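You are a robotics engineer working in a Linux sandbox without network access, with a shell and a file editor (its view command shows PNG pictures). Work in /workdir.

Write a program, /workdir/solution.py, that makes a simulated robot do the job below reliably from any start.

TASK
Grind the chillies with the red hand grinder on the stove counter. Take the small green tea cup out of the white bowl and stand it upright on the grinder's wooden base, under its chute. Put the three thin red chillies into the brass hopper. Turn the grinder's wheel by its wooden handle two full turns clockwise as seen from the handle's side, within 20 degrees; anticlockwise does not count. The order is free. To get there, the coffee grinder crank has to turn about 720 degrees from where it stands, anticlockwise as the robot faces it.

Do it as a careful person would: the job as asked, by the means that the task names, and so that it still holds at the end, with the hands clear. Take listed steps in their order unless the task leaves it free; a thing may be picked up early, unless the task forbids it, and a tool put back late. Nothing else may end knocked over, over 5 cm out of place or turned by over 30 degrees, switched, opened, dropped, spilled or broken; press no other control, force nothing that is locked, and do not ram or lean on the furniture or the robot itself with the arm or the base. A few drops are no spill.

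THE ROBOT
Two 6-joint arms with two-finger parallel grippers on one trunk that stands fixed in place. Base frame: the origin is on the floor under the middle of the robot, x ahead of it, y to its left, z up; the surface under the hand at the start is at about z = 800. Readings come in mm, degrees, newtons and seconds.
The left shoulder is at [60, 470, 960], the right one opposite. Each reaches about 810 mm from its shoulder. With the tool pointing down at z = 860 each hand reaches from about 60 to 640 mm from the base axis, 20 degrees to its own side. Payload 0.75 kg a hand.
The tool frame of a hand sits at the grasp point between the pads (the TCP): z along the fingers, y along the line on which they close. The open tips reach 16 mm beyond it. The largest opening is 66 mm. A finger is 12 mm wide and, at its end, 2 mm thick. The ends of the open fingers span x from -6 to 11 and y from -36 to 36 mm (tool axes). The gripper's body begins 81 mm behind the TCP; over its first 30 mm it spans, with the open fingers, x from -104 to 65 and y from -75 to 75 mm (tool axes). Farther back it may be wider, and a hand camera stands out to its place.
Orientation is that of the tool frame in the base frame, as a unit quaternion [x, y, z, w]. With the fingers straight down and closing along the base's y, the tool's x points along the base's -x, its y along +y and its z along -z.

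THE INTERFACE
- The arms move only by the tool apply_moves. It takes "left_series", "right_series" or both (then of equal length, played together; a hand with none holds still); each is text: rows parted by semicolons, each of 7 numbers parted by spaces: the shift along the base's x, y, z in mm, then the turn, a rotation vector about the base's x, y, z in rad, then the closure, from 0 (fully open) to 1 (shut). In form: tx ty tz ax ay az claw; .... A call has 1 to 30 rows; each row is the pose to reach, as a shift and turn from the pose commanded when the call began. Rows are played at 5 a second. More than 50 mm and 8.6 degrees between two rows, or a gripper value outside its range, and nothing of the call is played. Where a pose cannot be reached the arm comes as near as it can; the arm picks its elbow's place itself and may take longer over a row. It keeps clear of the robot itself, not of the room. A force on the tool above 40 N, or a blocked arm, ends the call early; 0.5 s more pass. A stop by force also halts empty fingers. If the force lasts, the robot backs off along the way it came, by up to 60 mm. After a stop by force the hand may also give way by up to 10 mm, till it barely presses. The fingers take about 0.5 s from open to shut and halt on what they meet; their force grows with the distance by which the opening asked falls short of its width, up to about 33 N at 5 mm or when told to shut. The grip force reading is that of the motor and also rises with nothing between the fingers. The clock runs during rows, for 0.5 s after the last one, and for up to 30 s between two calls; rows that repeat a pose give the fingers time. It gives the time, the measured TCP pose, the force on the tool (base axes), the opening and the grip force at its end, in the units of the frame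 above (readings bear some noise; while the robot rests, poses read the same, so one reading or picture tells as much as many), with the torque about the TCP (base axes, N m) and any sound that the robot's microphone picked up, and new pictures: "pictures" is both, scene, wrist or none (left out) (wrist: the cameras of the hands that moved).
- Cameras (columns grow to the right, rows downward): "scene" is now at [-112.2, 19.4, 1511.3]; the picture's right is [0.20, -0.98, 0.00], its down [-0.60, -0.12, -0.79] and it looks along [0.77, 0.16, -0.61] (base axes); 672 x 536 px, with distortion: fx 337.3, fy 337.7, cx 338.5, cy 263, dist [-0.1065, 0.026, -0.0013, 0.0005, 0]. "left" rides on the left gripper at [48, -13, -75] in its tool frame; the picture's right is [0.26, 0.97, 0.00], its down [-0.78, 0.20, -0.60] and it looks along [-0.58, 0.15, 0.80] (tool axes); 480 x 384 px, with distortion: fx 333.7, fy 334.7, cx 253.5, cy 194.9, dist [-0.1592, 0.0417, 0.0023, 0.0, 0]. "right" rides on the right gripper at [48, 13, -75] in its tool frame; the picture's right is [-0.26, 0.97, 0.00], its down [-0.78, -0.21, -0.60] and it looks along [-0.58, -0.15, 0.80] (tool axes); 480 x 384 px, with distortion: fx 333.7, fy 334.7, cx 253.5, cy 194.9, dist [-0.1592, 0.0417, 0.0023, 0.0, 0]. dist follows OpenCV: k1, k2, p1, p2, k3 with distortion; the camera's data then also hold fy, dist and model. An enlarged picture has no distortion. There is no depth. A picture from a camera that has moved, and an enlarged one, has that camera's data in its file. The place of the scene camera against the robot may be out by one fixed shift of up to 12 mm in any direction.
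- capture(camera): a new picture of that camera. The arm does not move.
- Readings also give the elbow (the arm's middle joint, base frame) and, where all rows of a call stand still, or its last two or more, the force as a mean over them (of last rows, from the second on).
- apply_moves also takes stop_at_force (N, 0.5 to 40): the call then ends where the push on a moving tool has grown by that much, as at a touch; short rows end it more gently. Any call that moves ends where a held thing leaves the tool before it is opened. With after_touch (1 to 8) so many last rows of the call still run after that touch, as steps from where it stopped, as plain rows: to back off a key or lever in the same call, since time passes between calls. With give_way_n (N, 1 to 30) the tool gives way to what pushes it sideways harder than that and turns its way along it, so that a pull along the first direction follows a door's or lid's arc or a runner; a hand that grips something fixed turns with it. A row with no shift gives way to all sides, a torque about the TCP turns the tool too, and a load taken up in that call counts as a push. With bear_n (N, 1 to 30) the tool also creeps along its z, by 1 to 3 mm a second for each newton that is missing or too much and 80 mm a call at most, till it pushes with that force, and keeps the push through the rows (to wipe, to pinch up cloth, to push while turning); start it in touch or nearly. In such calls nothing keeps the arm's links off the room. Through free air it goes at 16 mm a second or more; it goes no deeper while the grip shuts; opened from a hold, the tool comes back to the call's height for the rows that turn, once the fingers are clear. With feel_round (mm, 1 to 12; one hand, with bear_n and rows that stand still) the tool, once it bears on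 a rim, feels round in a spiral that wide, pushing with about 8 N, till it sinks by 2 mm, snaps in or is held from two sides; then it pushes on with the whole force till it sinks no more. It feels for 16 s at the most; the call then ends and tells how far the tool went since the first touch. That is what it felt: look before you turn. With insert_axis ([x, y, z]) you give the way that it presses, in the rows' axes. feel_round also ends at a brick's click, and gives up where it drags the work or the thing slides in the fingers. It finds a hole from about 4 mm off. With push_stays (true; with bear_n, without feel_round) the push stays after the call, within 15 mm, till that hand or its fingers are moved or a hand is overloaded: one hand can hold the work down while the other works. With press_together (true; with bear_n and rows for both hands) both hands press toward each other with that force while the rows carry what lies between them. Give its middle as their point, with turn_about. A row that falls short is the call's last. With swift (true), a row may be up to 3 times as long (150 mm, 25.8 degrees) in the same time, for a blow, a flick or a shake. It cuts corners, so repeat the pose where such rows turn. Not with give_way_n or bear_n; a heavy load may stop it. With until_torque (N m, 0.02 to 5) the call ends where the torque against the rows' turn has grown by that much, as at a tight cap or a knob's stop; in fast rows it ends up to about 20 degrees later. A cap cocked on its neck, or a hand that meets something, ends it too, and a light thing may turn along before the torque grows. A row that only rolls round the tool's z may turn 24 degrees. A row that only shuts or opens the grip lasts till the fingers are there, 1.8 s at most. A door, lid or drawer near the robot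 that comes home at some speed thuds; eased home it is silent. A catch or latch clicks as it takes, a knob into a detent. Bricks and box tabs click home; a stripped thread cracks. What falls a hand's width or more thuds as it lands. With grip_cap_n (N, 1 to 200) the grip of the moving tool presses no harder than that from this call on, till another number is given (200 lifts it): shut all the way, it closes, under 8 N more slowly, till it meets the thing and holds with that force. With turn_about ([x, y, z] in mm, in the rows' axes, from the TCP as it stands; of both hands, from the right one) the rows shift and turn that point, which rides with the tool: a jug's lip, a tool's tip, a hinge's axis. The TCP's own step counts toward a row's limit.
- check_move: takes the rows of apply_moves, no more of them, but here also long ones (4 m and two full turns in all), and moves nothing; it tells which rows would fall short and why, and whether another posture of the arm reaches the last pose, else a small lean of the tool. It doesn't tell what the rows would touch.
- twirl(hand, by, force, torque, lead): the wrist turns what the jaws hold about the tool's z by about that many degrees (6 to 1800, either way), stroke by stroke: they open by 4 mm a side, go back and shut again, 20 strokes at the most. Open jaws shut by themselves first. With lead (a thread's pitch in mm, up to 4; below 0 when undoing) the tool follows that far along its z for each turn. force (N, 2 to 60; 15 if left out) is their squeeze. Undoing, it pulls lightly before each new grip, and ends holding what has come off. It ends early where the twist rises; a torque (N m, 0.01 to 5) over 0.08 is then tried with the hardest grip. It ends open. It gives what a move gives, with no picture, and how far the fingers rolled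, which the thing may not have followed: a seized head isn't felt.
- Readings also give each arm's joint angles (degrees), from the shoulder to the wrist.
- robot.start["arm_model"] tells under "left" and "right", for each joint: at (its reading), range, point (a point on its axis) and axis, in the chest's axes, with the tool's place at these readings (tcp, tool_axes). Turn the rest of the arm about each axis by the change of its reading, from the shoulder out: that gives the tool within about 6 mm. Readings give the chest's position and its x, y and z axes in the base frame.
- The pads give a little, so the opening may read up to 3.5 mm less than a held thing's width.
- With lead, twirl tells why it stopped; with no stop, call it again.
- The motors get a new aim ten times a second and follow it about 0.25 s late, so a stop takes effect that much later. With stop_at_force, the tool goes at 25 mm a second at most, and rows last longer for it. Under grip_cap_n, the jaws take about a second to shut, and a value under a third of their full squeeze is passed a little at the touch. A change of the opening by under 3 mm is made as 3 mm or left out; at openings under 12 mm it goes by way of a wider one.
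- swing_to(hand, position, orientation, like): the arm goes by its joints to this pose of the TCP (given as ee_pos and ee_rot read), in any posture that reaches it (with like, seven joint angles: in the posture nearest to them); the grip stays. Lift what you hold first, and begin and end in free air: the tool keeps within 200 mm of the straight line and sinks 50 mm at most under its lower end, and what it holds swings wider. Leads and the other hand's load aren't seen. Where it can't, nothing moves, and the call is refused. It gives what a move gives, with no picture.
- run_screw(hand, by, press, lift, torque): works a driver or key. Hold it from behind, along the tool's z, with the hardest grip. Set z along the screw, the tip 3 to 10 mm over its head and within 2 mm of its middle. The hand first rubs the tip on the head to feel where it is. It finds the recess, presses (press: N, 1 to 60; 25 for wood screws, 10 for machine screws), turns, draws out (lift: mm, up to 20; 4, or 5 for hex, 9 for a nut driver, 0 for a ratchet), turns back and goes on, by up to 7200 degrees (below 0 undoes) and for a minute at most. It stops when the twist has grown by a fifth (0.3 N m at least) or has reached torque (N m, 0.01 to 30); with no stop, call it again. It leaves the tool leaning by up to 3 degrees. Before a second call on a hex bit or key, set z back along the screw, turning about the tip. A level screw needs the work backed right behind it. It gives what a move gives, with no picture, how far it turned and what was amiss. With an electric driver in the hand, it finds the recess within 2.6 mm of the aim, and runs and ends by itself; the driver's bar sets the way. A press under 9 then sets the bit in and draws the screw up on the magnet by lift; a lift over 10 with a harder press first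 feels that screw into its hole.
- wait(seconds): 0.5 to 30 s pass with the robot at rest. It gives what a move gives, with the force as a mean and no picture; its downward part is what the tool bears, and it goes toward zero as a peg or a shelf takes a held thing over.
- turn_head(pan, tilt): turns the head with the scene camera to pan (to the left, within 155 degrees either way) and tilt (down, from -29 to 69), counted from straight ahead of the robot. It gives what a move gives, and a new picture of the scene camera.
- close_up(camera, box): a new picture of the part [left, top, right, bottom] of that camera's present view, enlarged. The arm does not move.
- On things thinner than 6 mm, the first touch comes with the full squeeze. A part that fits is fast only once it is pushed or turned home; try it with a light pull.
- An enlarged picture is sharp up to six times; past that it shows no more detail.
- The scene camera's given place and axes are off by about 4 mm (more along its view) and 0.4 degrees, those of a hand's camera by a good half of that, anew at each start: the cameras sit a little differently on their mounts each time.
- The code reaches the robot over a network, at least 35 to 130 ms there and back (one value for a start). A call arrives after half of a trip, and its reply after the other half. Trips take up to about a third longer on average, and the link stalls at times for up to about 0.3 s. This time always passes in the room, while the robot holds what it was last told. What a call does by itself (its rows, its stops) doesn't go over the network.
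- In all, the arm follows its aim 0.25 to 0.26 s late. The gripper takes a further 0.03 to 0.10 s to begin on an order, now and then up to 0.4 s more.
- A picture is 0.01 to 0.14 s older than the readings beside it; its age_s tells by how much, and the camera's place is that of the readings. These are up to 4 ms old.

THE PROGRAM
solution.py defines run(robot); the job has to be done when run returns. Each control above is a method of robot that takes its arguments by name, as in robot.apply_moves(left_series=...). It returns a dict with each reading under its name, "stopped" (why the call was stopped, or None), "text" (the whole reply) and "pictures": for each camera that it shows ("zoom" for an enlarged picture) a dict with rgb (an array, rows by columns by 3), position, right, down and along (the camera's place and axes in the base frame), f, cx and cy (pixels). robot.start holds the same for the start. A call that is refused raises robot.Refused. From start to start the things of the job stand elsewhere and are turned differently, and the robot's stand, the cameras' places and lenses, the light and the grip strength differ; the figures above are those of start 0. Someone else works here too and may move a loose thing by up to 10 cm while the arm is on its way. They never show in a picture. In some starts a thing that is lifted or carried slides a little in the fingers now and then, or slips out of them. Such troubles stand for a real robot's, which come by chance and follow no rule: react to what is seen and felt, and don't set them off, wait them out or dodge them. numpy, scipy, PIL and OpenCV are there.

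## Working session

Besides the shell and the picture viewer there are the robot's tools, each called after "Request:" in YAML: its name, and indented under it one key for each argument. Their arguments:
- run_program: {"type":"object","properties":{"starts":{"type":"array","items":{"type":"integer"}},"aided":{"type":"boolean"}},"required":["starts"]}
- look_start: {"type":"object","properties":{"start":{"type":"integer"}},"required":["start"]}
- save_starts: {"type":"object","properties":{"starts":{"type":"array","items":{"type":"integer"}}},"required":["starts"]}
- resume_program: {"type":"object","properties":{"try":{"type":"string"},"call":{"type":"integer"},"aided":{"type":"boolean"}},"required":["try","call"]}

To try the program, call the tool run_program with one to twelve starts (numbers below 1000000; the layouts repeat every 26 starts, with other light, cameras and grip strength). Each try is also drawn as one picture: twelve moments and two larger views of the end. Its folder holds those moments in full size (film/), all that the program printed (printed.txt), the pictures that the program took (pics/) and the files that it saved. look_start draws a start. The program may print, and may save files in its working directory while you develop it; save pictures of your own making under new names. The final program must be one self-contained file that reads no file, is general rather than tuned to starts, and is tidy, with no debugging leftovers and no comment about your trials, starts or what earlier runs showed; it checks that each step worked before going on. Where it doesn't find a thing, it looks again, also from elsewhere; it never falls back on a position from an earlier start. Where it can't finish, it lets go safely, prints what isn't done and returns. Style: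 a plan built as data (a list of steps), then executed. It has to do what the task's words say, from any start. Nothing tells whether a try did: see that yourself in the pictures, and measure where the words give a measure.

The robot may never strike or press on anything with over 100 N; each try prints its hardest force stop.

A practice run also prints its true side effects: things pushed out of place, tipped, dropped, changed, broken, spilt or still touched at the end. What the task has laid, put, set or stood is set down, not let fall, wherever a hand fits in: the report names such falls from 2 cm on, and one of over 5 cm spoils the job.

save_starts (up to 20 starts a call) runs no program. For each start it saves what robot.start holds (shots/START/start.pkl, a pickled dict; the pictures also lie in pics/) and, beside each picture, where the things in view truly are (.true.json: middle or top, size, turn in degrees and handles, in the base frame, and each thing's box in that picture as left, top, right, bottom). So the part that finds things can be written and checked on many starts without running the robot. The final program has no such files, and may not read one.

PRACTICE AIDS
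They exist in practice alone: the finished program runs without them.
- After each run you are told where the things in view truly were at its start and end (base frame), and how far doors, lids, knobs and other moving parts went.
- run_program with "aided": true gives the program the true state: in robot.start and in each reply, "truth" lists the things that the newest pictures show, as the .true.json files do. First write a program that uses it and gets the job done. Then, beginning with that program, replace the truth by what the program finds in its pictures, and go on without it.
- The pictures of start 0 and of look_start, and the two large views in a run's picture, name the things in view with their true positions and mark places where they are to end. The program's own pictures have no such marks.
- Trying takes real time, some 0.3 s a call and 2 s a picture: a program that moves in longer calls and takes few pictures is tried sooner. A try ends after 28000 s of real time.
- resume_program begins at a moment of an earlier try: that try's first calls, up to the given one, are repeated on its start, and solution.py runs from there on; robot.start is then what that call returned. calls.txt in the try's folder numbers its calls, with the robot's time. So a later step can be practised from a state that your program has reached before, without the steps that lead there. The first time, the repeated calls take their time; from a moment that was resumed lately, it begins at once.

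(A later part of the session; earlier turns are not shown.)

```bash
cd /workdir; cat dev/h_plan.py
```

```text
# ---------------------------------------------------------------- choosing poses

NEVER = 1e6


def strain(gap, spare, least=3.0):
    """The cost of a pose, from its distance to other things and to the arm's limits."""
    cost = (np.maximum(22 - gap, 0) / 7) ** 2 + (np.maximum(16 - spare, 0) / 9) ** 2
    return np.where((gap > least) & (spare > 1), cost, NEVER)


def rate(world, arm, places, tools, width, least=3.0, **allowed):
    """Joint angles and cost for each way of bending the wrist and each candidate.

    A candidate is one orientation of the tool and a few places that it passes in a row."""
    q, spare = (np.array(v) for v in zip(*(arm.solve(places, tools[:, None], flip) for flip in (1, -1))))
    spare = np.minimum(spare, 2 * (np.abs(q[..., 4]) - 9)).min(-1)
    good = (spare > 1) & (np.abs(np.diff(q, axis=2)).max((2, 3), initial=0) < 60)
    gap = np.zeros(good.shape)
    if good.any():
        gap[good] = world.clearance(arm, q[good], width, **allowed).min(-1)
    return q, strain(gap, spare, least)


def travel(q, start):
    """A small cost for getting from start to these joint angles."""
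    return np.abs(q - start) @ np.array([3, 3, 3, 6, 5, 2]) / 1000


def vantage(world, arm, spots, tilts):
    """The cost and joint angles of the best pose from which the hand's camera sees these spots."""
    heading, tilt, roll, away = grid(np.arange(0, 360, 30), tilts, np.arange(0, 360, 45), (230, 300))
    axes = pointing(heading, tilt, roll)
    lens = spots.mean(0) - axes[..., 2] * away[:, None]
    tools = axes @ turn(0, 14) @ arm.lens_axes
    q, cost = rate(world, arm, (lens - tools @ arm.lens)[:, None], tools, OPENING, least=24)
    cost = cost + travel(q[:, :, 0], arm.q) + tilt / 100
    for earlier in arm.looked[-4:]:
        cost = cost + 2 * np.exp(-(norm(q[:, :, 0] - earlier) / 70) ** 2)
    for flip, i in np.array(np.unravel_index(np.argsort(cost, axis=None)[:60], cost.shape)).T:
        if cost[flip, i] < NEVER:
            cost[flip, i] += 6 * world.grinder.hides(spots, lens[i], 4.0, 12.0).mean() - 100
    flip, i = np.unravel_index(cost.argmin(), cost.shape)
    return cost[flip, i] + 100, q[flip, i, 0]


def free_spots(world, room):
    """Places on the bare counter with room around them, those between the arms first."""
    x, y = grid(np.arange(-600, 601, 30), np.arange(-600, 601, 30))
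    spots = world.grinder.origin + np.c_[x, y, 0 * x]
    gap = world.distance(spots + 12 * UP, ("counter",))
    for chilli in world.chillies:
        gap = np.minimum(gap, chilli.distance(spots))
    good = (gap > room) & (world.clutter.depth(spots) > 70) & (world.clutter.depth(spots) < 300)
    far = np.max([norm(spots - arm.shoulder) for arm in world.arms], axis=0) - 0.7 * np.minimum(gap, 110)
    return spots[good][np.argsort(far[good])]


def spread_out(spots, count):
    """The first few of these spots that lie apart."""
    chosen = []
    for spot in spots:
        if len(chosen) < count and all(norm(spot - other) > 65 for other in chosen):
            chosen.append(spot)
    return chosen


def whim(misses, count):
    """Small costs by chance, so that a grasp that has missed is not simply repeated."""
    return np.random.default_rng(misses).uniform(0, 3 * min(misses, 4), count)


def cheapest(options):
    return min(options, key=lambda option: option.cost)


class Grasp:
    """The cheapest of some ways to take or to leave a thing: an orientation, and places from afar to the end.

    way holds the numbers that tell how the thing sits in the fingers, and onward where it is to be left."""

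    def __init__(self, arm, q, cost, places, tools, ways=()):
        flip, self.number = np.unravel_index(cost.argmin(), cost.shape)
        self.arm, self.q, self.cost = arm, q[flip, self.number], cost[flip, self.number]
        self.places, self.tool = places[self.number], tools[self.number]
        self.arms, self.way, self.onward = [arm], [numbers[self.number] for numbers in ways], None

    def then(self, onward, cost):
        grasp = copy.copy(self)
        grasp.onward, grasp.cost = onward, self.cost + cost
        return grasp


# -- the cup

HEADINGS = np.arange(0, 360, 10)


def cup_load(cup, tcp, tool):
    """Balls that cover a cup between the fingers, in tool axes."""
    hoops = cup.foot + np.vstack([ring(UP * 36, 21, 8), ring(UP * 9, 13, 6)]) @ cup.axes.T
    return np.c_[(hoops - tcp) @ tool, np.full(len(hoops), 9.0)]


def cup_poses(world, arm, cup, tilt, roll, height, heading):
    """Rates ways that bring the tips of the open fingers to both sides of a cup's rim.

    The places lead in from afar, then up until the cup is free, then a little aside."""
    tools = cup.axes @ pointing(heading, tilt, roll)
    end = cup.foot + np.outer(height, cup.axis) - tools @ np.array([2.5, 0, 7.0])
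    above = end + UP * (72.0 if world.bowl and world.bowl.distance(cup.middle) < 45 else 14.0)
    aside = above + 12 * UP + 60 * np.cross(UP, tools[..., 1]) * np.cos(np.radians(roll))[:, None]
    places = np.stack([*(end - back * tools[..., 2] for back in (75, 45, 22, 0)), above, aside], 1)
    q, cost = rate(world, arm, places, tools, OPENING, -3.0, fingers_may=("cup",), body_may=("cup",))
    return q, cost + travel(q[:, :, 0], arm.q) + (height - 39) / 8, places, tools


def cup_grasp(world, arm, cup, foot, misses):
    """The best grasp by which this arm takes the cup and can stand it at foot, varied after misses."""
    ways = grid([0, 10, 20, *range(28, 66, 3)], (0, 180), (39, 43), HEADINGS)
    q, cost, places, tools = cup_poses(world, arm, cup, *ways)
    later = cup_poses(world, arm, Cup(foot), *ways)[1].reshape(2, -1, len(HEADINGS)).min(-1)
    cost = cost + np.repeat(later, len(HEADINGS), axis=1) + whim(misses, len(tools))
    return Grasp(arm, q, cost, places, tools, ways[:3])


def cup_leave(world, arm, way, foot):
    """The best way to stand a cup that is held like this at foot."""
    q, cost, places, tools = cup_poses(world, arm, Cup(foot), *grid(*way, HEADINGS))
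    return Grasp(arm, q, cost + 4 * (np.sign(q[:, :, 0, 4]) != np.sign(arm.q[4])), places, tools).then(foot, 0)


def plan_cup(world, thorough, misses):
    """The grasp that takes the cup to the grinder, or else to a spot from where it can be taken on."""
    goal = world.grinder.world(Grinder.CUP_SPOT)

    def best(cup, foot):
        return cheapest(cup_grasp(world, arm, cup, foot, misses) for arm in world.arms)

    options = [best(world.cup, goal).then(None, 0)]
    if thorough and options[0].cost > 26:
        options += [best(world.cup, spot).then(spot, 4 + best(Cup(spot), goal).cost)
                    for spot in spread_out(free_spots(world, 65), 6)]
    return cheapest(options)


# -- the chillies

TIPS = np.array([2.5, 0.0, 11.0])


def chilli_load(tilt, roll, hold):
    """Balls along a chilli that was taken so, in tool axes."""
    return np.c_[TIPS + np.outer(np.linspace(-26, 26, 5) - hold, pointing(0, tilt, roll)[0]), np.full(5, 4.0)]


def chilli_poses(world, arm, chilli, tilt, roll, hold, lean, skew, width):
    """Rates ways that bring the finger tips down on both sides of a chilli."""
    tools = turn(2, bearing(chilli.way) + skew) @ turn(0, lean) @ pointing(0, tilt, roll)
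    tips, floor = hand_balls(arm.hand, width - 6)[0], chilli.middle[2] - Chilli.RADIUS
    end = chilli.middle + np.outer(hold, chilli.way) - tools @ TIPS
    end[:, 2] = floor + 0.5 - (placed(tips, np.zeros(3), tools)[..., 2] - tips[:, 3]).min(-1)
    places = np.stack([chilli.middle - tools @ np.array([-14.0, 0, 76]), end - 22 * tools[..., 2], end], 1)
    q, cost = rate(world, arm, places + 8 * UP * (floor > COUNTER + 5), tools, width, fingers_may=("counter",))
    for other in world.chillies:
        if other is not chilli:
            cost = cost + np.maximum(6 - other.distance(placed(tips, end, tools)).min(-1), 0)
    return q, cost + travel(q[:, :, 0], arm.q), places, tools


def chilli_grasp(world, arm, chilli, misses, hopper=None):
    """The best way to take a chilli, varied after misses; with a hopper, one that also lets it be laid in low."""
    tilts, rolls, holds, leans = np.arange(-60, 61, 10), (0, 180), (-18, -9, 0), (0, -10, 10, -20, 20)
    later = [hopper.drop(chilli_load(*way)).cost if hopper else 0 for way in zip(*grid(tilts, rolls, holds))]
    tilt, roll, hold, lean = grid(tilts, rolls, holds, leans)
    awkward = np.repeat(later, len(leans)) + (tilt / 45) ** 2 + (lean / 7) ** 2 + np.abs(hold + 15) / 4
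    awkward += whim(misses, len(tilt))
    options = []
    for skew, width, extra in ((0, 32, 0), (0, 22, 2), (25, 32, 4), (-25, 32, 4), (45, 42, 8), (-45, 42, 8)):
        if not options or cheapest(options).cost > extra + 3:
            q, cost, places, tools = chilli_poses(world, arm, chilli, tilt, roll, hold, lean, skew, width)
            options.append(Grasp(arm, q, cost + awkward + extra, places, tools, (tilt, roll, hold, 0 * tilt + width)))
    return cheapest(options)


def chilli_leave(world, arm, way, laid):
    """The way to lay a chilli that is held like this on the counter again."""
    return Grasp(arm, *chilli_poses(world, arm, laid, *grid(*way[:3], 0), 0, 24.0)).then(laid, 0)


def chilli_beds(world, count):
    """Ways in which a chilli could lie on free spots of the counter."""
    return [Chilli(spot + Chilli.RADIUS * UP, turn(2, heading)[:, 0])
            for spot in spread_out(free_spots(world, 60), count) for heading in range(0, 360, 45)]


def plan_chilli(world, thorough, chilli, misses):
    """The grasp that takes this chilli to the hopper, or else to a spot from where it can be taken on."""
    hoppers = [Hopper(world, arm) for arm in world.arms]

    def best(target):
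        return cheapest(chilli_grasp(world, hopper.arm, target, misses, hopper) for hopper in hoppers)

    options = [best(chilli)]
    if thorough and options[0].cost > 24:
        take = cheapest(chilli_grasp(world, arm, chilli, misses) for arm in world.arms)
        for laid in chilli_beds(world, 3) if take.cost + 10 < options[0].cost else []:
            leave = chilli_leave(world, take.arm, take.way, laid)
            if leave.cost < 6:
                options.append(take.then(laid, 8 + leave.cost + best(laid).cost))
    return cheapest(options)


class Hopper:
    """The poses in which an arm's finger tips fit into the hopper."""

    REST = 217.0

    def __init__(self, world, arm):
        self.arm, self.grinder = arm, world.grinder
        heading, tilt, roll, beyond, height = grid(np.arange(0, 360, 20), np.arange(0, 71, 10), np.arange(0, 360, 30),
                                                   (0, 10, 20), np.arange(232, 282, 7))
        tools = pointing(heading, tilt, roll)
        end = self.grinder.world(Grinder.COLUMN) + np.outer(height, UP) + beyond[:, None] * turn(2, heading)[..., 0]
        places = (end - tools @ TIPS)[:, None] + np.array([45.0, 18, 0])[:, None] * (UP - tools[..., 2])[:, None]
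        q, cost = rate(world, arm, places, tools, 20.0, 4.0)
        good = (cost < NEVER).any(0) | (np.arange(len(tools)) == 0)
        self.q, self.cost, self.places, self.tools = q[:, good], cost[:, good], places[good], tools[good]

    def drop(self, load):
        """The best way to lay in a chilli that is held like this."""
        points = self.grinder.local(placed(load, self.places[:, -1], self.tools)) - Grinder.COLUMN
        fall = points[..., 2].mean(1) - self.REST
        fits = (Grinder.SHAPE(points).min(1) > 3) & (norm(points[..., :2]).max(1) < 48) & (fall < 38)
        fits &= points[..., 2].min(1) > self.REST
        cost = self.cost + (np.maximum(fall - 10, 0) / 7) ** 2 + NEVER * ~fits + travel(self.q[:, :, 0], self.arm.q)
        return Grasp(self.arm, self.q, cost, self.places, self.tools)


# -- the wheel and the grinder

class Strokes:
    """The cheapest run of strokes that turns the crank to an angle, out of all the ways to hold its handle."""

    STEP, OPENING, BACK = 10, 48.0, 45.0

    def __init__(self, world, goal):
        self.grinder = world.grinder
        self.skew, self.side, self.along, self.offset = grid(np.arange(-30, 91, 15), (0, 180), (100, 112),
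                                                             np.arange(0, 360, 15))
        ways, angles = np.arange(len(self.skew))[:, None], self.grinder.angle + np.arange(0, 360, self.STEP)
        tcp, tools = self.pose(ways, angles)
        tcp, tools = tcp.reshape(-1, 1, 3), tools.reshape(-1, 3, 3)
        shape, tables = (2, len(ways), len(angles)), []
        allowed = dict(fingers_may=("handle",), body_may=("handle",))
        for arm in world.arms:
            q, hold = rate(world, arm, tcp, tools, 24.0, **allowed)
            good, end = (hold < NEVER).any(0), np.full(hold.shape, NEVER)
            places = tcp[good] - np.array([self.BACK, 20, 0])[:, None] * tools[good, None, :, 2]
            end[:, good] = rate(world, arm, places, tools[good], self.OPENING, **allowed)[1]
            tables.append((q.reshape(shape + (6,)), hold.reshape(shape), end.reshape(shape)))
        q, hold, end = (np.array(table) for table in zip(*tables))
        self.cost, run = self.chain(q, hold + (3 * np.sin(np.radians(self.offset)) ** 4)[:, None], end, goal)
        self.run = [(world.arms[number], 1 - 2 * flip, *rest) for number, flip, *rest in run]
        self.arms = [arm for arm in world.arms if any(stroke[0] is arm for stroke in self.run)]

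    def pose(self, way, angle):
        """The TCP and the tool's axes for a way of holding the handle when the crank is at that angle."""
        grinder = self.grinder
        tool = grinder.axes @ turn(0, 90 - angle + self.offset[way]) @ pointing(180, self.skew[way], self.side[way])
        return grinder.world(grinder.crank(angle, self.along[way])) - tool @ np.array([2.5, 0, 0]), tool

    def chain(self, q, hold, end, goal):
        """The least cost, and its strokes as (arm's number, bend of the wrist, way, first angle, last angle)."""
        start, shape, count = self.grinder.angle, hold.shape[:3], hold.shape[3]
        length = max(1, int(round((goal - start) / self.STEP)))
        hold, end, q = hold.reshape(-1, count), end.reshape(-1, count), q.reshape(-1, count, 6)
        jump = np.abs(q - np.roll(q, 1, 1)).max(-1) > 30
        best = {0: (0.0, [])}
        for a in range(length):
            worst = hold[:, a % count]
            for b in range(a + 1, min(a + 20, length) + 1) if a in best else []:
                worst = np.maximum(worst, hold[:, b % count] + NEVER * jump[:, b % count])
                cost = best[a][0] + 6 + worst * (1 + (b - a) / 12) + (end[:, a % count] + end[:, b % count]) / 2
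                if cost.min() < best.get(b, (NEVER / 3,))[0]:
                    angles = start + a * self.STEP, goal if b == length else start + b * self.STEP
                    best[b] = (cost.min(), best[a][1] + [(*np.unravel_index(cost.argmin(), shape), *angles)])
        return best.get(length, (NEVER, []))


OVERHANG = 25.0


def plan_drag(world, target, new=False):
    """The best way to hold the grinder's column while it is slid to target; a new place must have room itself."""
    home = world.grinder
    shift, twist = target.world(Grinder.COLUMN) - home.world(Grinder.COLUMN), wrap(target.yaw - home.yaw)
    stages = [home.moved(t * shift, t * twist) for t in np.linspace(0, 1, 5)]
    board = np.array(grid([-1, 0, 1], np.linspace(-1, 1, 5), 1)).T * Grinder.BASE
    outside = np.vstack([board, ring(Grinder.HUB, Grinder.CRANK + 7, 16, 0), ring(Grinder.COLUMN + UP * 271, 58, 8),
                         home.crank(home.angle, np.array([96.0, 127.0]))])
    room = [min(world.distance(stage.world(outside), ("grinder", "counter", "cup")).min(),
                world.clutter.depth(stage.world(board)).min() + 14 + OVERHANG,
                *(chilli.distance(stage.world(board)).min() - 12 for chilli in world.chillies)) for stage in stages]
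    blocked = NEVER * (min(room) < min(room[0], 14 if new else room[-1], 14) - 2)
    ways = pointing(*grid(np.arange(0, 360, 15), (60, 70, 80, 90), (0, 180)))
    options = []
    for arm in world.arms:
        rated = []
        for stage in stages:
            tools = stage.axes @ ways
            places = stage.world(Grinder.COLUMN + 88 * UP) + np.array([-75.0, -35, 6])[:, None] * tools[:, None, :, 2]
            rated.append((*rate(world.supposing(stage), arm, places, tools, OPENING), places, tools))
        q, cost, places, tools = zip(*rated)
        cost = np.max(cost, axis=0) + blocked + NEVER * (np.abs(np.diff(q, axis=0)).max((0, 3, 4)) > 45)
        options.append(Grasp(arm, q[0], cost + travel(q[0][:, :, 0], arm.q), places[0], tools[0]))
    return cheapest(options).then(target, 0)


def plan_room(world, planner, cost):
    """A place for the grinder where planner finds a plan that is well below this cost, or None."""
    inward = np.r_[world.clutter.inward, 0]
    moves = sorted(np.array(grid((0, 25, 45, 65, 100, 135, 170), (0, -50, 50, -100, 100))).T, key=norm)
    best, cost = None, 0.8 * min(cost, NEVER / 4)
    for back, side in moves[1:]:
        target = world.grinder.moved(side * np.cross(UP, inward) - back * inward, 0)
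        total = 0.15 * np.hypot(back, side) + 2 * plan_drag(world, target, new=True).cost
        if total < cost - 24:
            total += planner(world.supposing(target), False).cost
            best, cost = (target, total) if total < cost else (best, cost)
    return best
```

```bash
cd /workdir; sed -n 1,290p dev/i_job.py
```

```text
# ---------------------------------------------------------------- the job

class Hold:
    """A thing between an arm's fingers: its grasp, balls that cover it, and the step that leaves it somewhere."""

    def __init__(self, take, load, widths, leave):
        self.arm, self.way, self.onward = take.arm, take.way, take.onward
        self.load, self.widths, self.leave = load, widths, leave
        self.troubles = 0

    @property
    def there(self):
        return self.widths[0] < self.arm.width < self.widths[1]

    @property
    def given_up(self):
        return self.troubles > 2

    def check(self):
        if not self.there:
            raise Trouble("the fingers hold nothing")


class Job:
    """The steps of the job, and the checks that tell whether they have worked."""

    CHILLIES, TURN, MOST_SLIDES = 3, 720.0, 3
    ASIDE = [(-5, 30, 50, 0, 100, 0), (0, -75, 150, 0, 75, 0)]

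    def __init__(self, robot):
        self.arms = [Arm(robot, hand) for hand in HANDS]
        self.scene = Scene(robot, self.arms)
        self.held = self.goal = self.home = self.last_seen = None
        self.fed = self.misses = self.vain_searches = self.slides = 0
        self.slips, self.doubt, self.untouched = [], 180, False

    @property
    def world(self):
        return self.scene.world

    # -- moving about

    def move(self, arm, q, load=None, steady=False):
        arm.follow(self.world.route(arm, q, arm.width, load, steady), 18.0 if steady else 24.0)

    def withdraw(self, arm, distance):
        arm.go(arm.tcp - distance * arm.tool[:, 2])

    def park(self, but=None):
        for arm in self.arms:
            if arm is not but and np.abs(arm.q - arm.rest).max() > 4:
                self.move(arm, arm.rest)

    def parked(self):
        return all(np.abs(arm.q - arm.rest).max() <= 4 for arm in self.arms)

    def calibrate(self, arm):
        """An arm that is new to the job learns its errors over the bare counter; tells whether it did so now."""
        world, before = self.world, len(arm.looked)
        spots = free_spots(world, 55)
        order = norm(spots - world.grinder.origin) + 2 * np.abs(norm(spots - arm.shoulder) - 500)
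        spots = spread_out(spots[order.argsort()], 7)
        while len(arm.sightings) < 3 and len(arm.looked) < len(spots):
            self.park(but=arm)
            tilts = [(0, 20, 40), (25, 35)][len(arm.looked) % 2]
            cost, q = vantage(world, arm, ring(spots[len(arm.looked)], 40, 6), tilts)
            self.move(arm, q if cost < NEVER / 2 else arm.rest)
            arm.look(self.scene.counter)
        if not arm.sightings:
            raise Trouble(f"the {arm.hand} hand's camera does not find the counter", 4)
        return len(arm.looked) > before

    def look_at(self, spots, tilts=(0, 20, 40)):
        """A picture of these spots from one of the hands' cameras."""
        while True:
            options = [(*vantage(self.world, arm, spots, tilts), arm) for arm in self.arms]
            cost, q, arm = min(options, key=lambda option: option[0] + 2 * (not option[2].sightings))
            if cost > NEVER / 2:
                raise Trouble("no hand can look there")
            if not self.calibrate(arm):
                self.park(but=arm)
                self.move(arm, q)
                return arm.look(self.scene.counter)

    def prepare(self, planner, limit=np.inf):
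        """A plan for arms whose errors are known. If it costs more than limit, the grinder is first slid elsewhere."""
        plan = planner(self.world, True)
        while plan.cost < NEVER / 2 and any([self.calibrate(arm) for arm in plan.arms]):
            plan = planner(self.world, True)
        target = plan.cost > limit and self.slides < self.MOST_SLIDES and plan_room(self.world, planner, plan.cost)
        if target:
            self.home, self.slides = self.home or self.world.grinder, self.slides + 1
            self.drag_grinder(target)
            return self.prepare(planner, NEVER / 2)
        if plan.cost > NEVER / 2:
            raise Trouble("no hand gets there", 3)
        return plan

    def reach(self, arm, q, width):
        """Brings the open hand close to a thing."""
        self.untouched = False
        self.park(but=arm)
        if abs(arm.width - width) > 3:
            arm.grip(width)
        self.move(arm, q)
        self.expect_grinder()

    def expect_grinder(self):
        if self.scene.check_grinder():
            raise Trouble("the grinder has been moved")

    # -- mishaps

    def recover(self):
        """After a mishap, opens a hand that carries nothing and draws it back."""
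        for arm in self.arms:
            try:
                if self.held and self.held.arm is arm:
                    self.held.troubles += 1
                    if self.held.there:
                        continue
                    self.slips.append(arm.tcp)
                    self.held, self.last_seen = None, arm.tcp
                    arm.go(arm.tcp - 25 * arm.tool[:, 2] + 15 * UP)
                if arm.claw == 1:
                    arm.relax()
                    arm.grip(min(OPENING, max(arm.width + 26, 32)))
                if self.surveyed() and self.world.clearance(arm, arm.q, arm.width) < 8:
                    self.withdraw(arm, 45)
            except Trouble as trouble:
                print(f"While drawing back: {trouble}.")

    def let_go(self):
        """Sets down what a hand still carries: on a free spot, or else on whatever lies beneath it."""
        held = self.held
        try:
            held.troubles = np.inf
            held.leave()
        except Trouble:
            self.recover()
        if self.held:
            arm, self.held = held.arm, None
            path = np.array([arm.nearest(arm.tcp - down * UP, arm.tool, arm.q) for down in range(0, 400, 3)])
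            free = self.world.clearance(arm, path, arm.width, load=held.load) > -1
            try:
                arm.follow(path[:max(free.argmin(), 1)], 4.0, stop_at_force=20.0)
            except Trouble as trouble:
                print(f"While setting it down: {trouble}.")
            self.recover()

    # -- looking

    def survey(self):
        """Finds the grinder, moves an arm that hides the counter around it aside, and maps the counter."""
        grinder = self.scene.face_grinder()
        view = self.scene.wide
        pixels = view.project(np.vstack([ring(grinder.origin + z * UP, r, 24)
                                         for z, r in ((0, 130), (0, 250), (0, 330), (160, 90), (270, 60))])[None])
        for arm in self.arms:
            poses = [arm.rest, *np.array(self.ASIDE, float)]
            hides = [view.sample(ball_shadow(view, *body_balls(arm, q)), pixels).mean() for q in poses]
            if min(hides) < hides[0] - 0.06:
                arm.rest = poses[np.argmin(hides)]
                arm.follow([arm.rest])
        self.scene.whole()
        self.scene.survey(grinder)

    def surveyed(self):
        return self.world is not None and self.world.clutter is not None

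    def search(self, found, find):
        """Looks over the counter with the scene camera, then with the hands' cameras; tells whether it found something.

        The hands look where the thing was last seen and into the hidden parts, and everywhere once that was in vain."""
        world, scene = self.world, self.scene
        self.park()
        scene.check_grinder()
        find(scene.tiles())
        x, y = grid(*[np.arange(-480, 481, 16)] * 2)
        spots = world.grinder.origin + np.c_[x, y, 0 * x]
        spots[:, 2] = [world.floor(spot) for spot in spots]
        depth = world.clutter.depth(spots)
        spots = spots[(world.distance(spots + 8 * UP, ("counter", "cup")) > 3) & (depth > 10) & (depth < 400)]
        start = world.grinder.origin if self.last_seen is None else self.last_seen
        spots = spots[scene.out_of_sight(scene.wide, spots) | (norm((spots - start)[:, :2]) < 60)
                      | (self.vain_searches > 0)]
        for _ in range(8):
            if found() or not len(spots):
                break
            near = norm(spots[:, None] - spots) < 70
            group = near[(near.sum(1) - 0.15 * norm((spots - start)[:, :2])).argmax()]
            try:
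                view = self.look_at(spots[group][::1 + group.sum() // 16])
                find([view])
                group |= ~scene.out_of_sight(view, spots) & (norm(spots - view.position) < 420)
            except Trouble:
                self.recover()
            spots = spots[~group]
        self.vain_searches = 0 if found() else self.vain_searches + 1
        return bool(found())

    def look_over(self):
        """Looks whether the grinder and the cup are where they should be, and whether a chilli is left over."""
        world, scene = self.world, self.scene
        self.park()
        scene.check_grinder()
        views, stood = scene.tiles(), self.cup_stands()
        scene.find_chillies(views)
        if stood and not (scene.find_cup(views) and self.cup_stands()):
            if not scene.find_cup([self.look_at(Cup(world.grinder.world(Grinder.CUP_SPOT)).hoops(4))]):
                world.cup = None
        self.untouched = True

    def looked_over(self):
        return self.untouched

    # -- the cup

    def find_cup(self):
        if not self.search(self.cup_found, self.scene.find_cup):
            raise Trouble("the cup is nowhere to be seen", 4)

    def cup_found(self):
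        return self.world.cup is not None

    def stand_cup(self):
        if self.held is None:
            self.take_cup()
        if self.held:
            self.leave_cup()

    def take_cup(self):
        world, scene = self.world, self.scene
        if not self.cup_found():
            return self.find_cup()
        take = self.prepare(lambda supposed, thorough: plan_cup(supposed, thorough, self.misses), NEVER / 2)
        arm, planned = take.arm, world.cup
        self.last_seen, self.misses = planned.foot, self.misses + 1
        self.reach(arm, take.q[0], OPENING)
        for place in take.places[2:4]:
            view = arm.look(scene.counter)
            if not scene.find_cup([view]) and not scene.glimpse_cup(view):
                world.cup = None
                raise Trouble("the cup is no longer there")
            shift = world.cup.foot - planned.foot
            if norm(shift) > 20 or world.cup.axis @ planned.axis < 0.97:
                raise Trouble("the cup has been moved")
            arm.go(place + shift, take.tool, 6.0, within=1.0)
        cup, world.cup = world.cup, None
        if not 50 < arm.grip(0, 18) < 63:
            arm.grip(OPENING)
            self.withdraw(arm, 60)
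            raise Trouble("the fingers did not close on the cup")
        self.held = Hold(take, cup_load(cup, arm.tcp, arm.tool), (48, 63), self.leave_cup)
        arm.go(take.places[4] + shift, take.tool, 8.0)
        self.held.check()
        self.misses = 0

    def leave_cup(self):
        """Stands the cup in the hand under the chute, or on the counter if it has to be taken again from there."""
        world, held = self.world, self.held
        arm, feet = held.arm, [world.grinder.world(Grinder.CUP_SPOT) if held.onward is None else held.onward]
        if held.given_up:
            feet = spread_out(free_spots(world, 55), 10) + feet
        leave = cheapest(cup_leave(world, arm, held.way, foot) for foot in feet)
        if leave.cost > NEVER / 2:
            raise Trouble("the hand cannot stand the cup there")
        self.move(arm, leave.q[5], held.load, steady=True)
        held.check()
        self.expect_grinder()
        arm.look(self.scene.counter)
        arm.go(leave.places[4], leave.tool, 8.0, within=2.0)
        arm.go(leave.places[3] - 2 * UP, leave.tool, 2.5)
        self.held, self.last_seen, world.cup = None, leave.onward, Cup(leave.onward)
        arm.grip(OPENING)
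        arm.go(leave.places[0], leave.tool, 6.0)
        if not self.scene.find_cup([arm.look(self.scene.counter)]):
            world.cup = None

    def cup_stands(self):
        cup, grinder = self.world.cup, self.world.grinder
        return cup is not None and cup.upright and norm(cup.foot - grinder.world(Grinder.CUP_SPOT)) < 16

    # -- the chillies

    def feed_chilli(self):
        if self.held is None:
            self.take_chilli() if self.world.chillies else self.find_chilli()
```

```bash
cd /workdir; sed -n 291,600p dev/i_job.py; cat dev/zdebug.py
```

```text
        if self.held:
            self.leave_chilli()

    def find_chilli(self):
        """Searches for a chilli. One that slipped right above the hopper and lies nowhere around has fallen into it."""
        world = self.world
        if self.search(lambda: world.chillies, self.scene.find_chillies):
            return
        column = world.grinder.world(Grinder.COLUMN)
        others = [place for place in self.slips if norm((place - column)[:2]) > 110 or place[2] < COUNTER + 230]
        if len(others) == len(self.slips):
            raise Trouble("no more chillies are to be seen", 7)
        self.fed, self.slips = self.fed + len(self.slips) - len(others), others

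    def next_chilli(self):
        """The chilli to take next; one that was seen only in part is looked at first."""
        world = self.world
        chilli = min(world.chillies, key=lambda c: (c.put_off, not c.whole, -world.grinder.distance(c.middle)))
        chilli.put_off += 1
        if chilli.whole:
            return chilli
        world.chillies.remove(chilli)
        self.scene.find_chillies([self.look_at(ring(chilli.middle, 35, 8))])
        near = [c for c in world.chillies if norm(c.middle - chilli.middle) < 45]
        if not near:
            raise Trouble("what looked like a chilli is none")
        near[0].put_off = chilli.put_off
        return near[0]

    def take_chilli(self):
        world, scene = self.world, self.scene
        planned, misses = self.next_chilli(), self.misses
        take = self.prepare(lambda supposed, thorough: plan_chilli(supposed, thorough, planned, misses),
                            NEVER / 2 if planned.put_off > 1 else np.inf)
        arm, (tilt, roll, hold, width) = take.arm, take.way
        self.last_seen, self.misses = planned.middle, misses + 1
        self.reach(arm, take.q[0], OPENING if world.clearance(arm, take.q[0], OPENING) > 12 else width)
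        shift = self.find_again(planned, arm.look(scene.counter), either_way=misses > 0)
        arm.grip(width)
        arm.go(take.places[1] + shift, take.tool, 10.0, within=2.5)
        self.touch_down(arm, take.places[2] + shift, take.tool, misses)
        sink = (width - 17) / 2 * abs(take.tool[2, 1])
        if sink > 1:
            arm.grip(17)
            self.touch_down(arm, take.places[2] + shift - sink * UP, take.tool, misses)
        if not 2.5 < arm.grip(0, 10) < 14:
            raise Trouble("the fingers did not close on the chilli")
        world.chillies.remove(planned)
        self.held = Hold(take, chilli_load(tilt, roll, hold), (2.5, 14), self.leave_chilli)
        arm.go(arm.tcp - 40 * take.tool[:, 2] + 8 * UP, take.tool, 8.0)
        self.held.check()
        self.misses = 0

    def find_again(self, chilli, view, either_way):
        """How far from its expected place a chilli lies in a view from close by."""
        for seen in sorted(self.scene.chillies_in(view, pieces=True), key=lambda c: norm(c.middle - chilli.middle))[:1]:
            shift, facing = seen.middle - chilli.middle, seen.way @ chilli.way
            if not seen.whole and norm(shift) < 30:
                shift = shift - chilli.way * (shift @ chilli.way)
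            if norm(shift) < 18 and (abs(facing) if either_way or not seen.whole else facing) > 0.96:
                return shift
        self.world.chillies.remove(chilli)
        self.scene.find_chillies([view])
        raise Trouble("the chilli does not lie as expected")

    @staticmethod
    def touch_down(arm, place, tool, misses):
        """Brings the finger tips to the counter, where they are to stay without pressing on it."""
        depths = (2, 4) if misses else (2,)
        arm.go(place - UP, tool, 4.0)
        for depth in depths:
            if arm.force[2] < 13:
                arm.settle(place - depth * UP, tool, 2.5, tries=1)
        arm.go(np.r_[place[:2], max(arm.tcp[2], place[2] - depths[-1]) + 0.7], tool, 1.0)

    def leave_chilli(self):
        held = self.held
        if held.given_up:
            self.lay_chilli(chilli_beds(self.world, 5))
        elif held.onward:
            self.lay_chilli([held.onward])
        else:
            self.drop_chilli()

    def lay_chilli(self, beds):
        """Lays the chilli in the hand on the counter, to be taken again from there."""
        held = self.held
        arm, ways = held.arm, [chilli_leave(self.world, held.arm, held.way, bed) for bed in beds]
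        if not ways or cheapest(ways).cost > NEVER / 2:
            raise Trouble("the hand cannot lay the chilli down")
        leave = cheapest(ways)
        self.move(arm, leave.q[0], held.load)
        held.check()
        arm.look(self.scene.counter)
        arm.go(leave.places[-1] + 2 * UP, leave.tool, 6.0)
        self.held = None
        self.world.chillies.append(leave.onward)
        arm.grip(26)
        arm.go(leave.places[0], leave.tool)

    def drop_chilli(self):
        """Lays the chilli in the hand into the hopper."""
        held = self.held
        arm, drop = held.arm, Hopper(self.world, held.arm).drop(held.load)
        if drop.cost > NEVER / 2:
            raise Trouble("the hopper is out of reach")
        self.move(arm, drop.q[0], held.load)
        held.check()
        self.expect_grinder()
        arm.look(self.scene.counter)
        arm.go(drop.places[1], drop.tool, 8.0, within=2.5)
        held.check()
        try:
            arm.go(drop.places[2], drop.tool, 5.0, within=3.0, tries=1)
        except Trouble:
            if norm(arm.tcp - drop.places[2]) > 40:
                raise
        self.held, self.fed = None, self.fed + 1
        arm.grip(20)
        arm.go(drop.places[0], drop.tool, 8.0)

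    def chillies_fed(self):
        return self.fed >= self.CHILLIES and not any(chilli.whole for chilli in self.world.chillies)

    # -- the wheel

    def read_wheel(self):
        """Measures the wheel's angle, near the one that it should have; tells whether that worked."""
        grinder = self.world.grinder
        around = np.arange(0, 360, 45) if grinder.angle is None else grinder.angle + np.arange(-40, 41, 20)
        view = self.scene.zoom(grinder.world(Grinder.HUB), 170)
        for looks_left in (3, 2, 1, 0):
            angle = crank_angle(view, arm_shadow(view, self.arms), grinder, self.doubt)
            if angle is not None:
                grinder.angle, self.doubt = angle, 30
                return True
            if looks_left:
                view = self.look_at(grinder.world(grinder.crank(around, Grinder.GRIP)), (0, 20, 40, 60))
        return False

    def find_handle(self):
        if self.world.grinder.angle is None and not self.read_wheel():
            raise Trouble("the wheel's handle is not to be seen")
        self.goal, self.doubt = self.world.grinder.angle + self.TURN, 30

    def handle_found(self):
        return self.goal is not None

    def turn_wheel(self):
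        if not self.handle_found():
            self.find_handle()
        self.scene.check_grinder()
        self.read_wheel()
        if self.wheel_turned():
            return
        strokes = self.prepare(lambda supposed, _: Strokes(supposed, self.goal), 125)
        for stroke in strokes.run:
            self.stroke(strokes, *stroke)
        self.park()
        self.read_wheel()

    def stroke(self, strokes, arm, flip, way, first, last):
        """Takes the handle at one angle, leads it to another and lets go."""
        angles = np.linspace(first, last, 2 + int(abs(last - first) / 4))
        tcps, tools = strokes.pose(way, angles)
        path = arm.solve(tcps, tools, flip)[0]
        self.reach(arm, arm.solve(tcps[0] - Strokes.BACK * tools[0, :, 2], tools[0], flip)[0], Strokes.OPENING)
        self.doubt = 60
        arm.go(tcps[0], tools[0], 8.0, within=1.5)
        if not 17 < arm.grip(0, 12) < 28:
            raise Trouble("the fingers did not close on the handle")
        try:
            for part in np.array_split(path[1:], 1 + len(path) // 18):
                arm.follow(part, 10.0)
                if not 17 < arm.width < 28:
                    raise Trouble("the handle slipped out of the fingers")
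        except Trouble:
            last = angles[norm(tcps - arm.tcp).argmin()]
            raise
        finally:
            self.world.grinder.angle = last
        self.doubt = 30
        arm.grip(Strokes.OPENING)
        self.withdraw(arm, Strokes.BACK)

    def wheel_turned(self):
        return self.goal is not None and self.doubt <= 30 and -10 < self.world.grinder.angle - self.goal < 14

    # -- the grinder's place

    def drag_grinder(self, target):
        """Takes the grinder by its column and slides it along the counter."""
        drag = self.prepare(lambda supposed, _: plan_drag(supposed, target))
        arm, start = drag.arm, self.world.grinder
        self.reach(arm, drag.q[0], OPENING)
        arm.look(self.scene.counter)
        arm.go(drag.places[-1], drag.tool, 6.0, within=2.0)
        if not 35 < arm.grip(0) < 50:
            raise Trouble("the fingers did not close on the grinder's column")
        tcp, tool = arm.pose(arm.q)
        try:
            arm.go(target.world(start.local(drag.places[-1])), target.axes @ start.axes.T @ drag.tool, 4.0)
        finally:
            self.world.place_grinder(start.moved(arm.tcp - tcp, wrap(bearing(arm.tool[:, 1]) - bearing(tool[:, 1]))))
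        arm.relax()
        arm.grip(OPENING)
        self.withdraw(arm, 80)
        self.park()
        if not self.scene.check_grinder(anew=True):
            raise Trouble("the grinder is not seen well enough")

    def put_back(self):
        self.drag_grinder(self.home)

    def grinder_back(self):
        home, grinder = self.home, self.world.grinder
        return home is None or (norm(grinder.origin - home.origin) < 30 and abs(wrap(grinder.yaw - home.yaw)) < 20)


# ---------------------------------------------------------------- the plan

# Each step: what it is for, the action, the check that it has worked, and how many tries it may take.
SURVEY = ("survey the counter", Job.survey, Job.surveyed, 3)
FEED = ("put the chillies into the hopper", Job.feed_chilli, Job.chillies_fed, 20)
STAND = ("stand the cup under the chute", Job.stand_cup, Job.cup_stands, 12)
TURN = ("turn the wheel twice", Job.turn_wheel, Job.wheel_turned, 7)
PUT_BACK = ("put the grinder back", Job.put_back, Job.grinder_back, 4)
LOOK_OVER = ("look the work over", Job.look_over, Job.looked_over, 2)
PARK = ("draw the hands back", Job.park, Job.parked, 3)

PLAN = [
    SURVEY,
    ("find the wheel's handle", Job.find_handle, Job.handle_found, 2),
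    ("find the cup", Job.find_cup, Job.cup_found, 6),
    FEED,
    STAND,
    LOOK_OVER,
    FEED,
    STAND,
    TURN,
    PUT_BACK,
    LOOK_OVER,
    STAND,
    PARK,
]


def carry_out(job, name, action, check, tries):
    """Repeats a step's action until its check holds or its tries are used up."""
    while tries > 0 and not (job.held is None and check(job)):
        try:
            action(job)
            tries -= 1
        except Trouble as trouble:
            print(f"While trying to {name}: {trouble}.")
            tries -= trouble.weight
            job.recover()
    if job.held:
        job.let_go()


def run(robot):
    job = Job(robot)
    for step in PLAN:
        carry_out(job, *step)
        if not job.surveyed():
            print("Not done: the grinder was not found, so nothing was touched.")
            return
    for name, _, check, _ in (FEED, STAND, TURN, PUT_BACK, PARK):
        print(("Done: " if check(job) else "Not done: ") + name + ".")


# DEBUG
import time as _time, pickle as _pickle, traceback as _tb
np.set_printoptions(precision=1, suppress=True, linewidth=200)
_log = open("log.txt", "w")
_state = {"n": 0, "t": 0, "truth": {}}
def L(*a):
    print("%3d %5.0f" % (_state["n"], _state["t"]), *a, file=_log, flush=True)
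class _Robot:
    def __init__(s, r):
        s.r = r; s.start = r.start; s.Refused = r.Refused
    def __getattr__(s, name):
        def call(**k):
            r = getattr(s.r, name)(**k); _state["n"] += 1; _state["t"] = r.get("t", _state["t"])
            if _state["n"] > 900: raise RuntimeError("too many calls")
            if r.get("stopped"): L("STOP", name, r["text"][:300].replace("\n", " | "))
            if "sound" in r.get("text", ""): L("SOUND", [l for l in r["text"].split("\n") if "sound" in l])
            for h in HANDS:
                if h + "_series" in k and norm(np.array(r[h + "_force"])) > 28: L("FORCE", h, r[h + "_force"])
            if name == "capture" and k["camera"] != "scene": _state["pic"] = _state["n"]
            return r
        return call
def _wrap(cls, name, show):
    f = getattr(cls, name)
    def g(self, *a, **k):
        t = _time.time(); r = f(self, *a, **k)
        L(name, show(self, r, *a), "(%.0fs)" % (_time.time() - t) if _time.time() - t > 4 else ""); return r
    setattr(cls, name, g)
_views = []
def _look(s, v, *a):
    _views.append((_state["n"], s.hand, s.q, s.width, s.errors, s.nudge, v.position, v.axes))
    return "%s sightings %d err %s nudge %s" % (s.hand, len(s.sightings), s.errors[:9], s.nudge)
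_wrap(Arm, "look", _look)
_wrap(Arm, "grip", lambda s, r, *a: (s.hand, a, r))
_wrap(Arm, "settle", lambda s, r, tcp, *a: "at %s off %s f %s" % (tcp, s.tcp - tcp, s.force))
_wrap(World, "route", lambda s, r, *a: len(r))
_wrap(Scene, "find_cup", lambda s, r, *a: "%s %s" % (r, s.world.cup and s.world.cup.foot))
_wrap(Scene, "find_chillies", lambda s, r, *a: ["%s %d %s" % (c.middle[:2], bearing(c.way), c.whole) for c in s.world.chillies])
_wrap(Scene, "survey", lambda s, r, *a: "%s %.1f angle %s lift %.1f jars %s bowl %s" % (s.world.grinder.origin, s.world.grinder.yaw, s.world.grinder.angle, s.lift, np.int32(s.world.jars).tolist(), s.world.bowl and s.world.bowl.centre))
def _show(s, r, *a):
    if isinstance(r, Strokes):
        return "%.0f %s" % (r.cost, " ".join("%s%d:%d/%d" % (k[0].hand[0], k[4], r.skew[k[2]], r.offset[k[2]]) for k in r.run))
    o = r.onward
    return "%s %.1f way %s z %s at %s onward %s" % (r.arm.hand, r.cost, [int(v) for v in r.way], np.int32(100 * r.tool[:, 2]), np.int32(r.places[min(3, len(r.places) - 1)]), o.middle if isinstance(o, Chilli) else (o.origin, round(o.yaw)) if isinstance(o, Grinder) else o)
_wrap(Job, "prepare", _show)
_wrap(Job, "read_wheel", lambda s, r, *a: "%s %s" % (r, s.world.grinder.angle))
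_wrap(Scene, "fit_near", lambda s, r, *a: "%.2f %s %.1f" % (r[0], r[1].origin, r[1].yaw))
_wrap(Job, "stroke", lambda s, r, st, arm, flip, way, a, b: "%s %d %.0f-%.0f" % (arm.hand, flip, a, b))
_init = Trouble.__init__
def _trouble(s, m, *a, **k):
    L("TROUBLE", m, "<", " < ".join(f.name for f in _tb.extract_stack()[::-1][1:7] if f.name != "g")); _init(s, m, *a, **k)
Trouble.__init__ = _trouble
_run, _jinit = run, Job.__init__
def _ji(s, r):
    _jinit(s, r); _state["job"] = s
Job.__init__ = _ji
def run(robot):
    try:
        _run(_Robot(robot))
    except Exception:
        L(_tb.format_exc()); print("CRASH", _tb.format_exc().strip().split("\n")[-1])
    finally:
        j = _state["job"]; w = j.world; L("END")
        _pickle.dump(dict(views=_views, start=robot.start, lift=j.scene.lift, grinder=w and (*w.grinder.origin[:2], w.grinder.yaw), height=w and w.clutter and w.clutter.height, counter=w and (j.scene.counter.corner, j.scene.counter.rgb, j.scene.counter.known)), open("data.pkl", "wb"))
```

```bash
cd /workdir; cat lf.sh; grep -n "prepare\|STOP\|TROUBLE\|fit_near\|FORCE" runs/015_start32/log.txt | cut -c1-230 | tail -70
```

```text
grep -a -v "look \|route\|fit_near" /workdir/runs/$1/log.txt | sed 's/ < carry_out.*//; s/  */ /g; s/np.float64//; s/the force on the tool passed its limit//; s/(the readings are.*measured one//; s/the \(right\|left\) arm was stopped: //' | grep -av " STOP \|grip ('[a-z]*', (*([2-6]" | cut -c1-${4:-170} | sed -n ${2:-1},${3:-200}p
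81: 92   232 TROUBLE the right arm was stopped: stopped in row 11 (right hand): the held thing left the tool; the commanded pose is now the measured one < play < follow < go < take_cup < stand_cup < carry_out
82: 94   235 FORCE right [27.3, 14.8, 1.5]
85: 98   242 fit_near 0.71 [436.9  -9.  800. ] -9.3 
87:105   242 prepare right 11.5 way [37, 0, 43] z [ 53  27 -79] at [ 659 -135  864] onward None 
90:108   252 fit_near 0.70 [436.9  -9.  800. ] -9.3 
96:112   257 FORCE right [-24.8, -13.7, -0.2]
100:116   268 fit_near 0.68 [436.9  -8.9 800. ] -9.2 
107:124   283 fit_near 0.70 [437.  -9. 800.] -9.2 
110:131   283 fit_near 0.71 [436.9  -9.  800. ] -9.2 
112:132   283 prepare right 3.0 way [] z [ 92 -15 -34] at [447  19 885] onward (array([ 393.6, -109.6,  800. ]), -9) 
114:135   323 fit_near 0.67 [436.5  -8.1 800. ] -9.7 
118:139   329 STOP apply_moves t: 329.4 | left_ee_pos: [296.8, 470.6, 1156.7] | left_ee_rot: [-0.002, 1.0, 0.003, -0.006] | left_force: [-0.1, -1.0, -0.4] | left_wrist_torque: [0.01, 0.01, 0.0] | left_width: 19.9 | left_finger_for
119:139   329 FORCE right [-9.9, -27.3, 2.0]
120:139   329 TROUBLE the right arm was stopped: stopped in row 3 (right hand): the force on the tool passed its limit at 40 N (the readings are from after the stop); the commanded pose is now the measured one < play < follow < go
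122:142   331 fit_near 0.55 [438.2  -9.7 800. ] -10.2 
124:143   331 prepare right 1.7 way [] z [ 92 -14 -34] at [445  18 885] onward (array([ 392.3, -111.3,  800. ]), -9) 
127:146   366 fit_near 0.62 [435.4 -10.3 800. ] -8.9 
131:150   372 STOP apply_moves t: 372.2 | left_ee_pos: [296.8, 470.6, 1156.7] | left_ee_rot: [-0.002, 1.0, 0.003, -0.006] | left_force: [0.0, 0.8, -0.1] | left_wrist_torque: [0.0, -0.01, -0.02] | left_width: 19.9 | left_finger_for
132:150   372 FORCE right [-10.4, -27.0, 1.5]
133:150   372 TROUBLE the right arm was stopped: stopped in row 3 (right hand): the force on the tool passed its limit at 40 N (the readings are from after the stop); the commanded pose is now the measured one < play < follow < go
135:153   374 fit_near 0.54 [436.5 -11.3 800. ] -10.2 
137:154   374 prepare right 1.7 way [] z [ 93 -13 -34] at [444  16 885] onward (array([ 391.3, -113.3,  800. ]), -8) 
140:157   409 fit_near 0.67 [433.6 -12.2 800. ] -8.8 
144:161   421 FORCE right [11.9, 30.8, -11.7]
147:166   432 fit_near 0.71 [ 388.6 -101.8  800. ] -6.3 
148:168   432 fit_near 0.72 [ 388.7 -101.9  800. ] -6.3 
149:168   432 prepare 112 r100:-15/30 l160:-15/315 l210:-15/30 r270:15/210 r330:15/255 r400:0/330 r470:0/60 l520:-15/330 l570:-15/30 r630:15/210 r690:15/255 r719:-15/330 
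150:168   432 prepare 112 r100:-15/30 l160:-15/315 l210:-15/30 r270:15/210 r330:15/255 r400:0/330 r470:0/60 l520:-15/330 l570:-15/30 r630:15/210 r690:15/255 r719:-15/330 (177s)
153:171   442 fit_near 0.68 [ 388.7 -101.9  800. ] -6.3 
156:175   460 FORCE right [-22.7, -22.4, -14.1]
157:176   460 FORCE right [-22.1, -21.9, -13.9]
163:185   480 fit_near 0.71 [ 388.6 -101.8  800. ] -6.4 
164:186   482 FORCE left [-23.8, 20.1, -7.8]
165:187   483 FORCE left [-24.3, 21.7, -7.6]
166:188   484 FORCE left [24.5, -21.1, 3.6]
167:189   485 FORCE left [25.0, -20.7, 4.4]
173:198   506 fit_near 0.70 [ 388.6 -101.8  800. ] -6.4 
174:200   509 FORCE left [-23.0, 16.3, -4.2]
181:207   533 fit_near 0.79 [ 388.8 -102.   800. ] -6.3 
187:217   556 fit_near 0.79 [ 388.6 -101.8  800. ] -6.3 
193:226   581 fit_near 0.75 [ 388.5 -101.8  800. ] -6.4 
199:234   602 fit_near 0.74 [ 388.6 -101.9  800. ] -6.4 
202:238   616 FORCE right [-24.7, -16.8, -9.6]
203:239   617 FORCE right [-23.2, -16.5, -9.2]
208:246   634 fit_near 0.74 [ 388.6 -101.8  800. ] -6.4 
209:247   636 FORCE left [-23.7, 21.3, -7.5]
215:255   655 TROUBLE the left arm cannot move so: row 7 steps farther than a row can; nothing moved < play < follow < move < reach < stroke
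216:256   655 fit_near 0.74 [ 388.5 -101.7  800. ] -6.3 
218:257   655 prepare 39 l571:-15/30 r631:15/210 r691:15/255 r719:-15/330 
220:259   661 fit_near 0.73 [ 388.5 -101.6  800. ] -6.3 
227:268   689 fit_near 0.80 [ 388.7 -101.7  800. ] -6.2 
233:277   713 fit_near 0.77 [ 388.6 -101.7  800. ] -6.1 
237:282   726 FORCE right [-26.4, -12.2, -6.3]
240:287   739 fit_near 0.75 [ 388.4 -101.5  800. ] -6.1 
247:294   755 prepare left 2.9 way [] z [ 93 -10 -34] at [397 -72 885] onward (array([436.8,  -8.9, 800. ]), -9) 
250:298   764 fit_near 0.73 [ 387.7 -101.4  800. ] -6.6 
254:302   771 STOP apply_moves t: 771.2 | left_ee_pos: [399.2, -69.0, 884.3] | left_ee_rot: [0.072, 0.82, -0.027, 0.567] | left_force: [-4.6, 21.7, 0.5] | left_wrist_torque: [-0.15, -0.08, -0.66] | left_width: 36.0 | left_finger_f
255:302   771 TROUBLE the left arm was stopped: stopped in row 4 (left hand): the force on the tool passed its limit at 40 N (the readings are from after the stop); the commanded pose is now the measured one < play < follow < go <
257:304   774 prepare left 1.7 way [] z [ 93 -12 -34] at [397 -71 885] onward (array([436.8,  -8.9, 800. ]), -9) 
260:307   778 fit_near 0.67 [386.9 -99.4 800. ] -6.8 
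264:311   785 STOP apply_moves t: 785.1 | left_ee_pos: [398.8, -67.0, 883.3] | left_ee_rot: [0.082, 0.819, -0.034, 0.566] | left_force: [-3.9, 23.1, 1.0] | left_wrist_torque: [-0.24, 0.01, -0.81] | left_width: 36.0 | left_finger_f
265:311   785 TROUBLE the left arm was stopped: stopped in row 4 (left hand): the force on the tool passed its limit at 40 N (the readings are from after the stop); the commanded pose is now the measured one < play < follow < go <
267:313   787 prepare left 1.7 way [] z [ 92 -14 -34] at [396 -70 885] onward (array([436.8,  -8.9, 800. ]), -9) 
270:316   791 fit_near 0.70 [386. -97. 800.] -7.0 
274:321   799 STOP apply_moves t: 798.8 | left_ee_pos: [399.2, -65.9, 884.4] | left_ee_rot: [0.089, 0.816, -0.037, 0.569] | left_force: [-2.6, 16.3, 0.3] | left_wrist_torque: [-0.01, -0.16, -0.11] | left_width: 35.5 | left_finger_
275:321   799 TROUBLE the left arm was stopped: stopped in row 4 (left hand): the force on the tool passed its limit at 40 N (the readings are from after the stop); the commanded pose is now the measured one < play < follow < go <
277:323   801 prepare left 1.7 way [] z [ 92 -16 -34] at [396 -68 885] onward (array([436.8,  -8.9, 800. ]), -9) 
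280:326   806 fit_near 0.71 [385.4 -95.9 800. ] -7.3 
281:326   806 TROUBLE the grinder has been moved < expect_grinder < reach < drag_grinder < put_back < carry_out < run
283:329   814 fit_near 0.72 [385.7 -96.1 800. ] -7.1 
```

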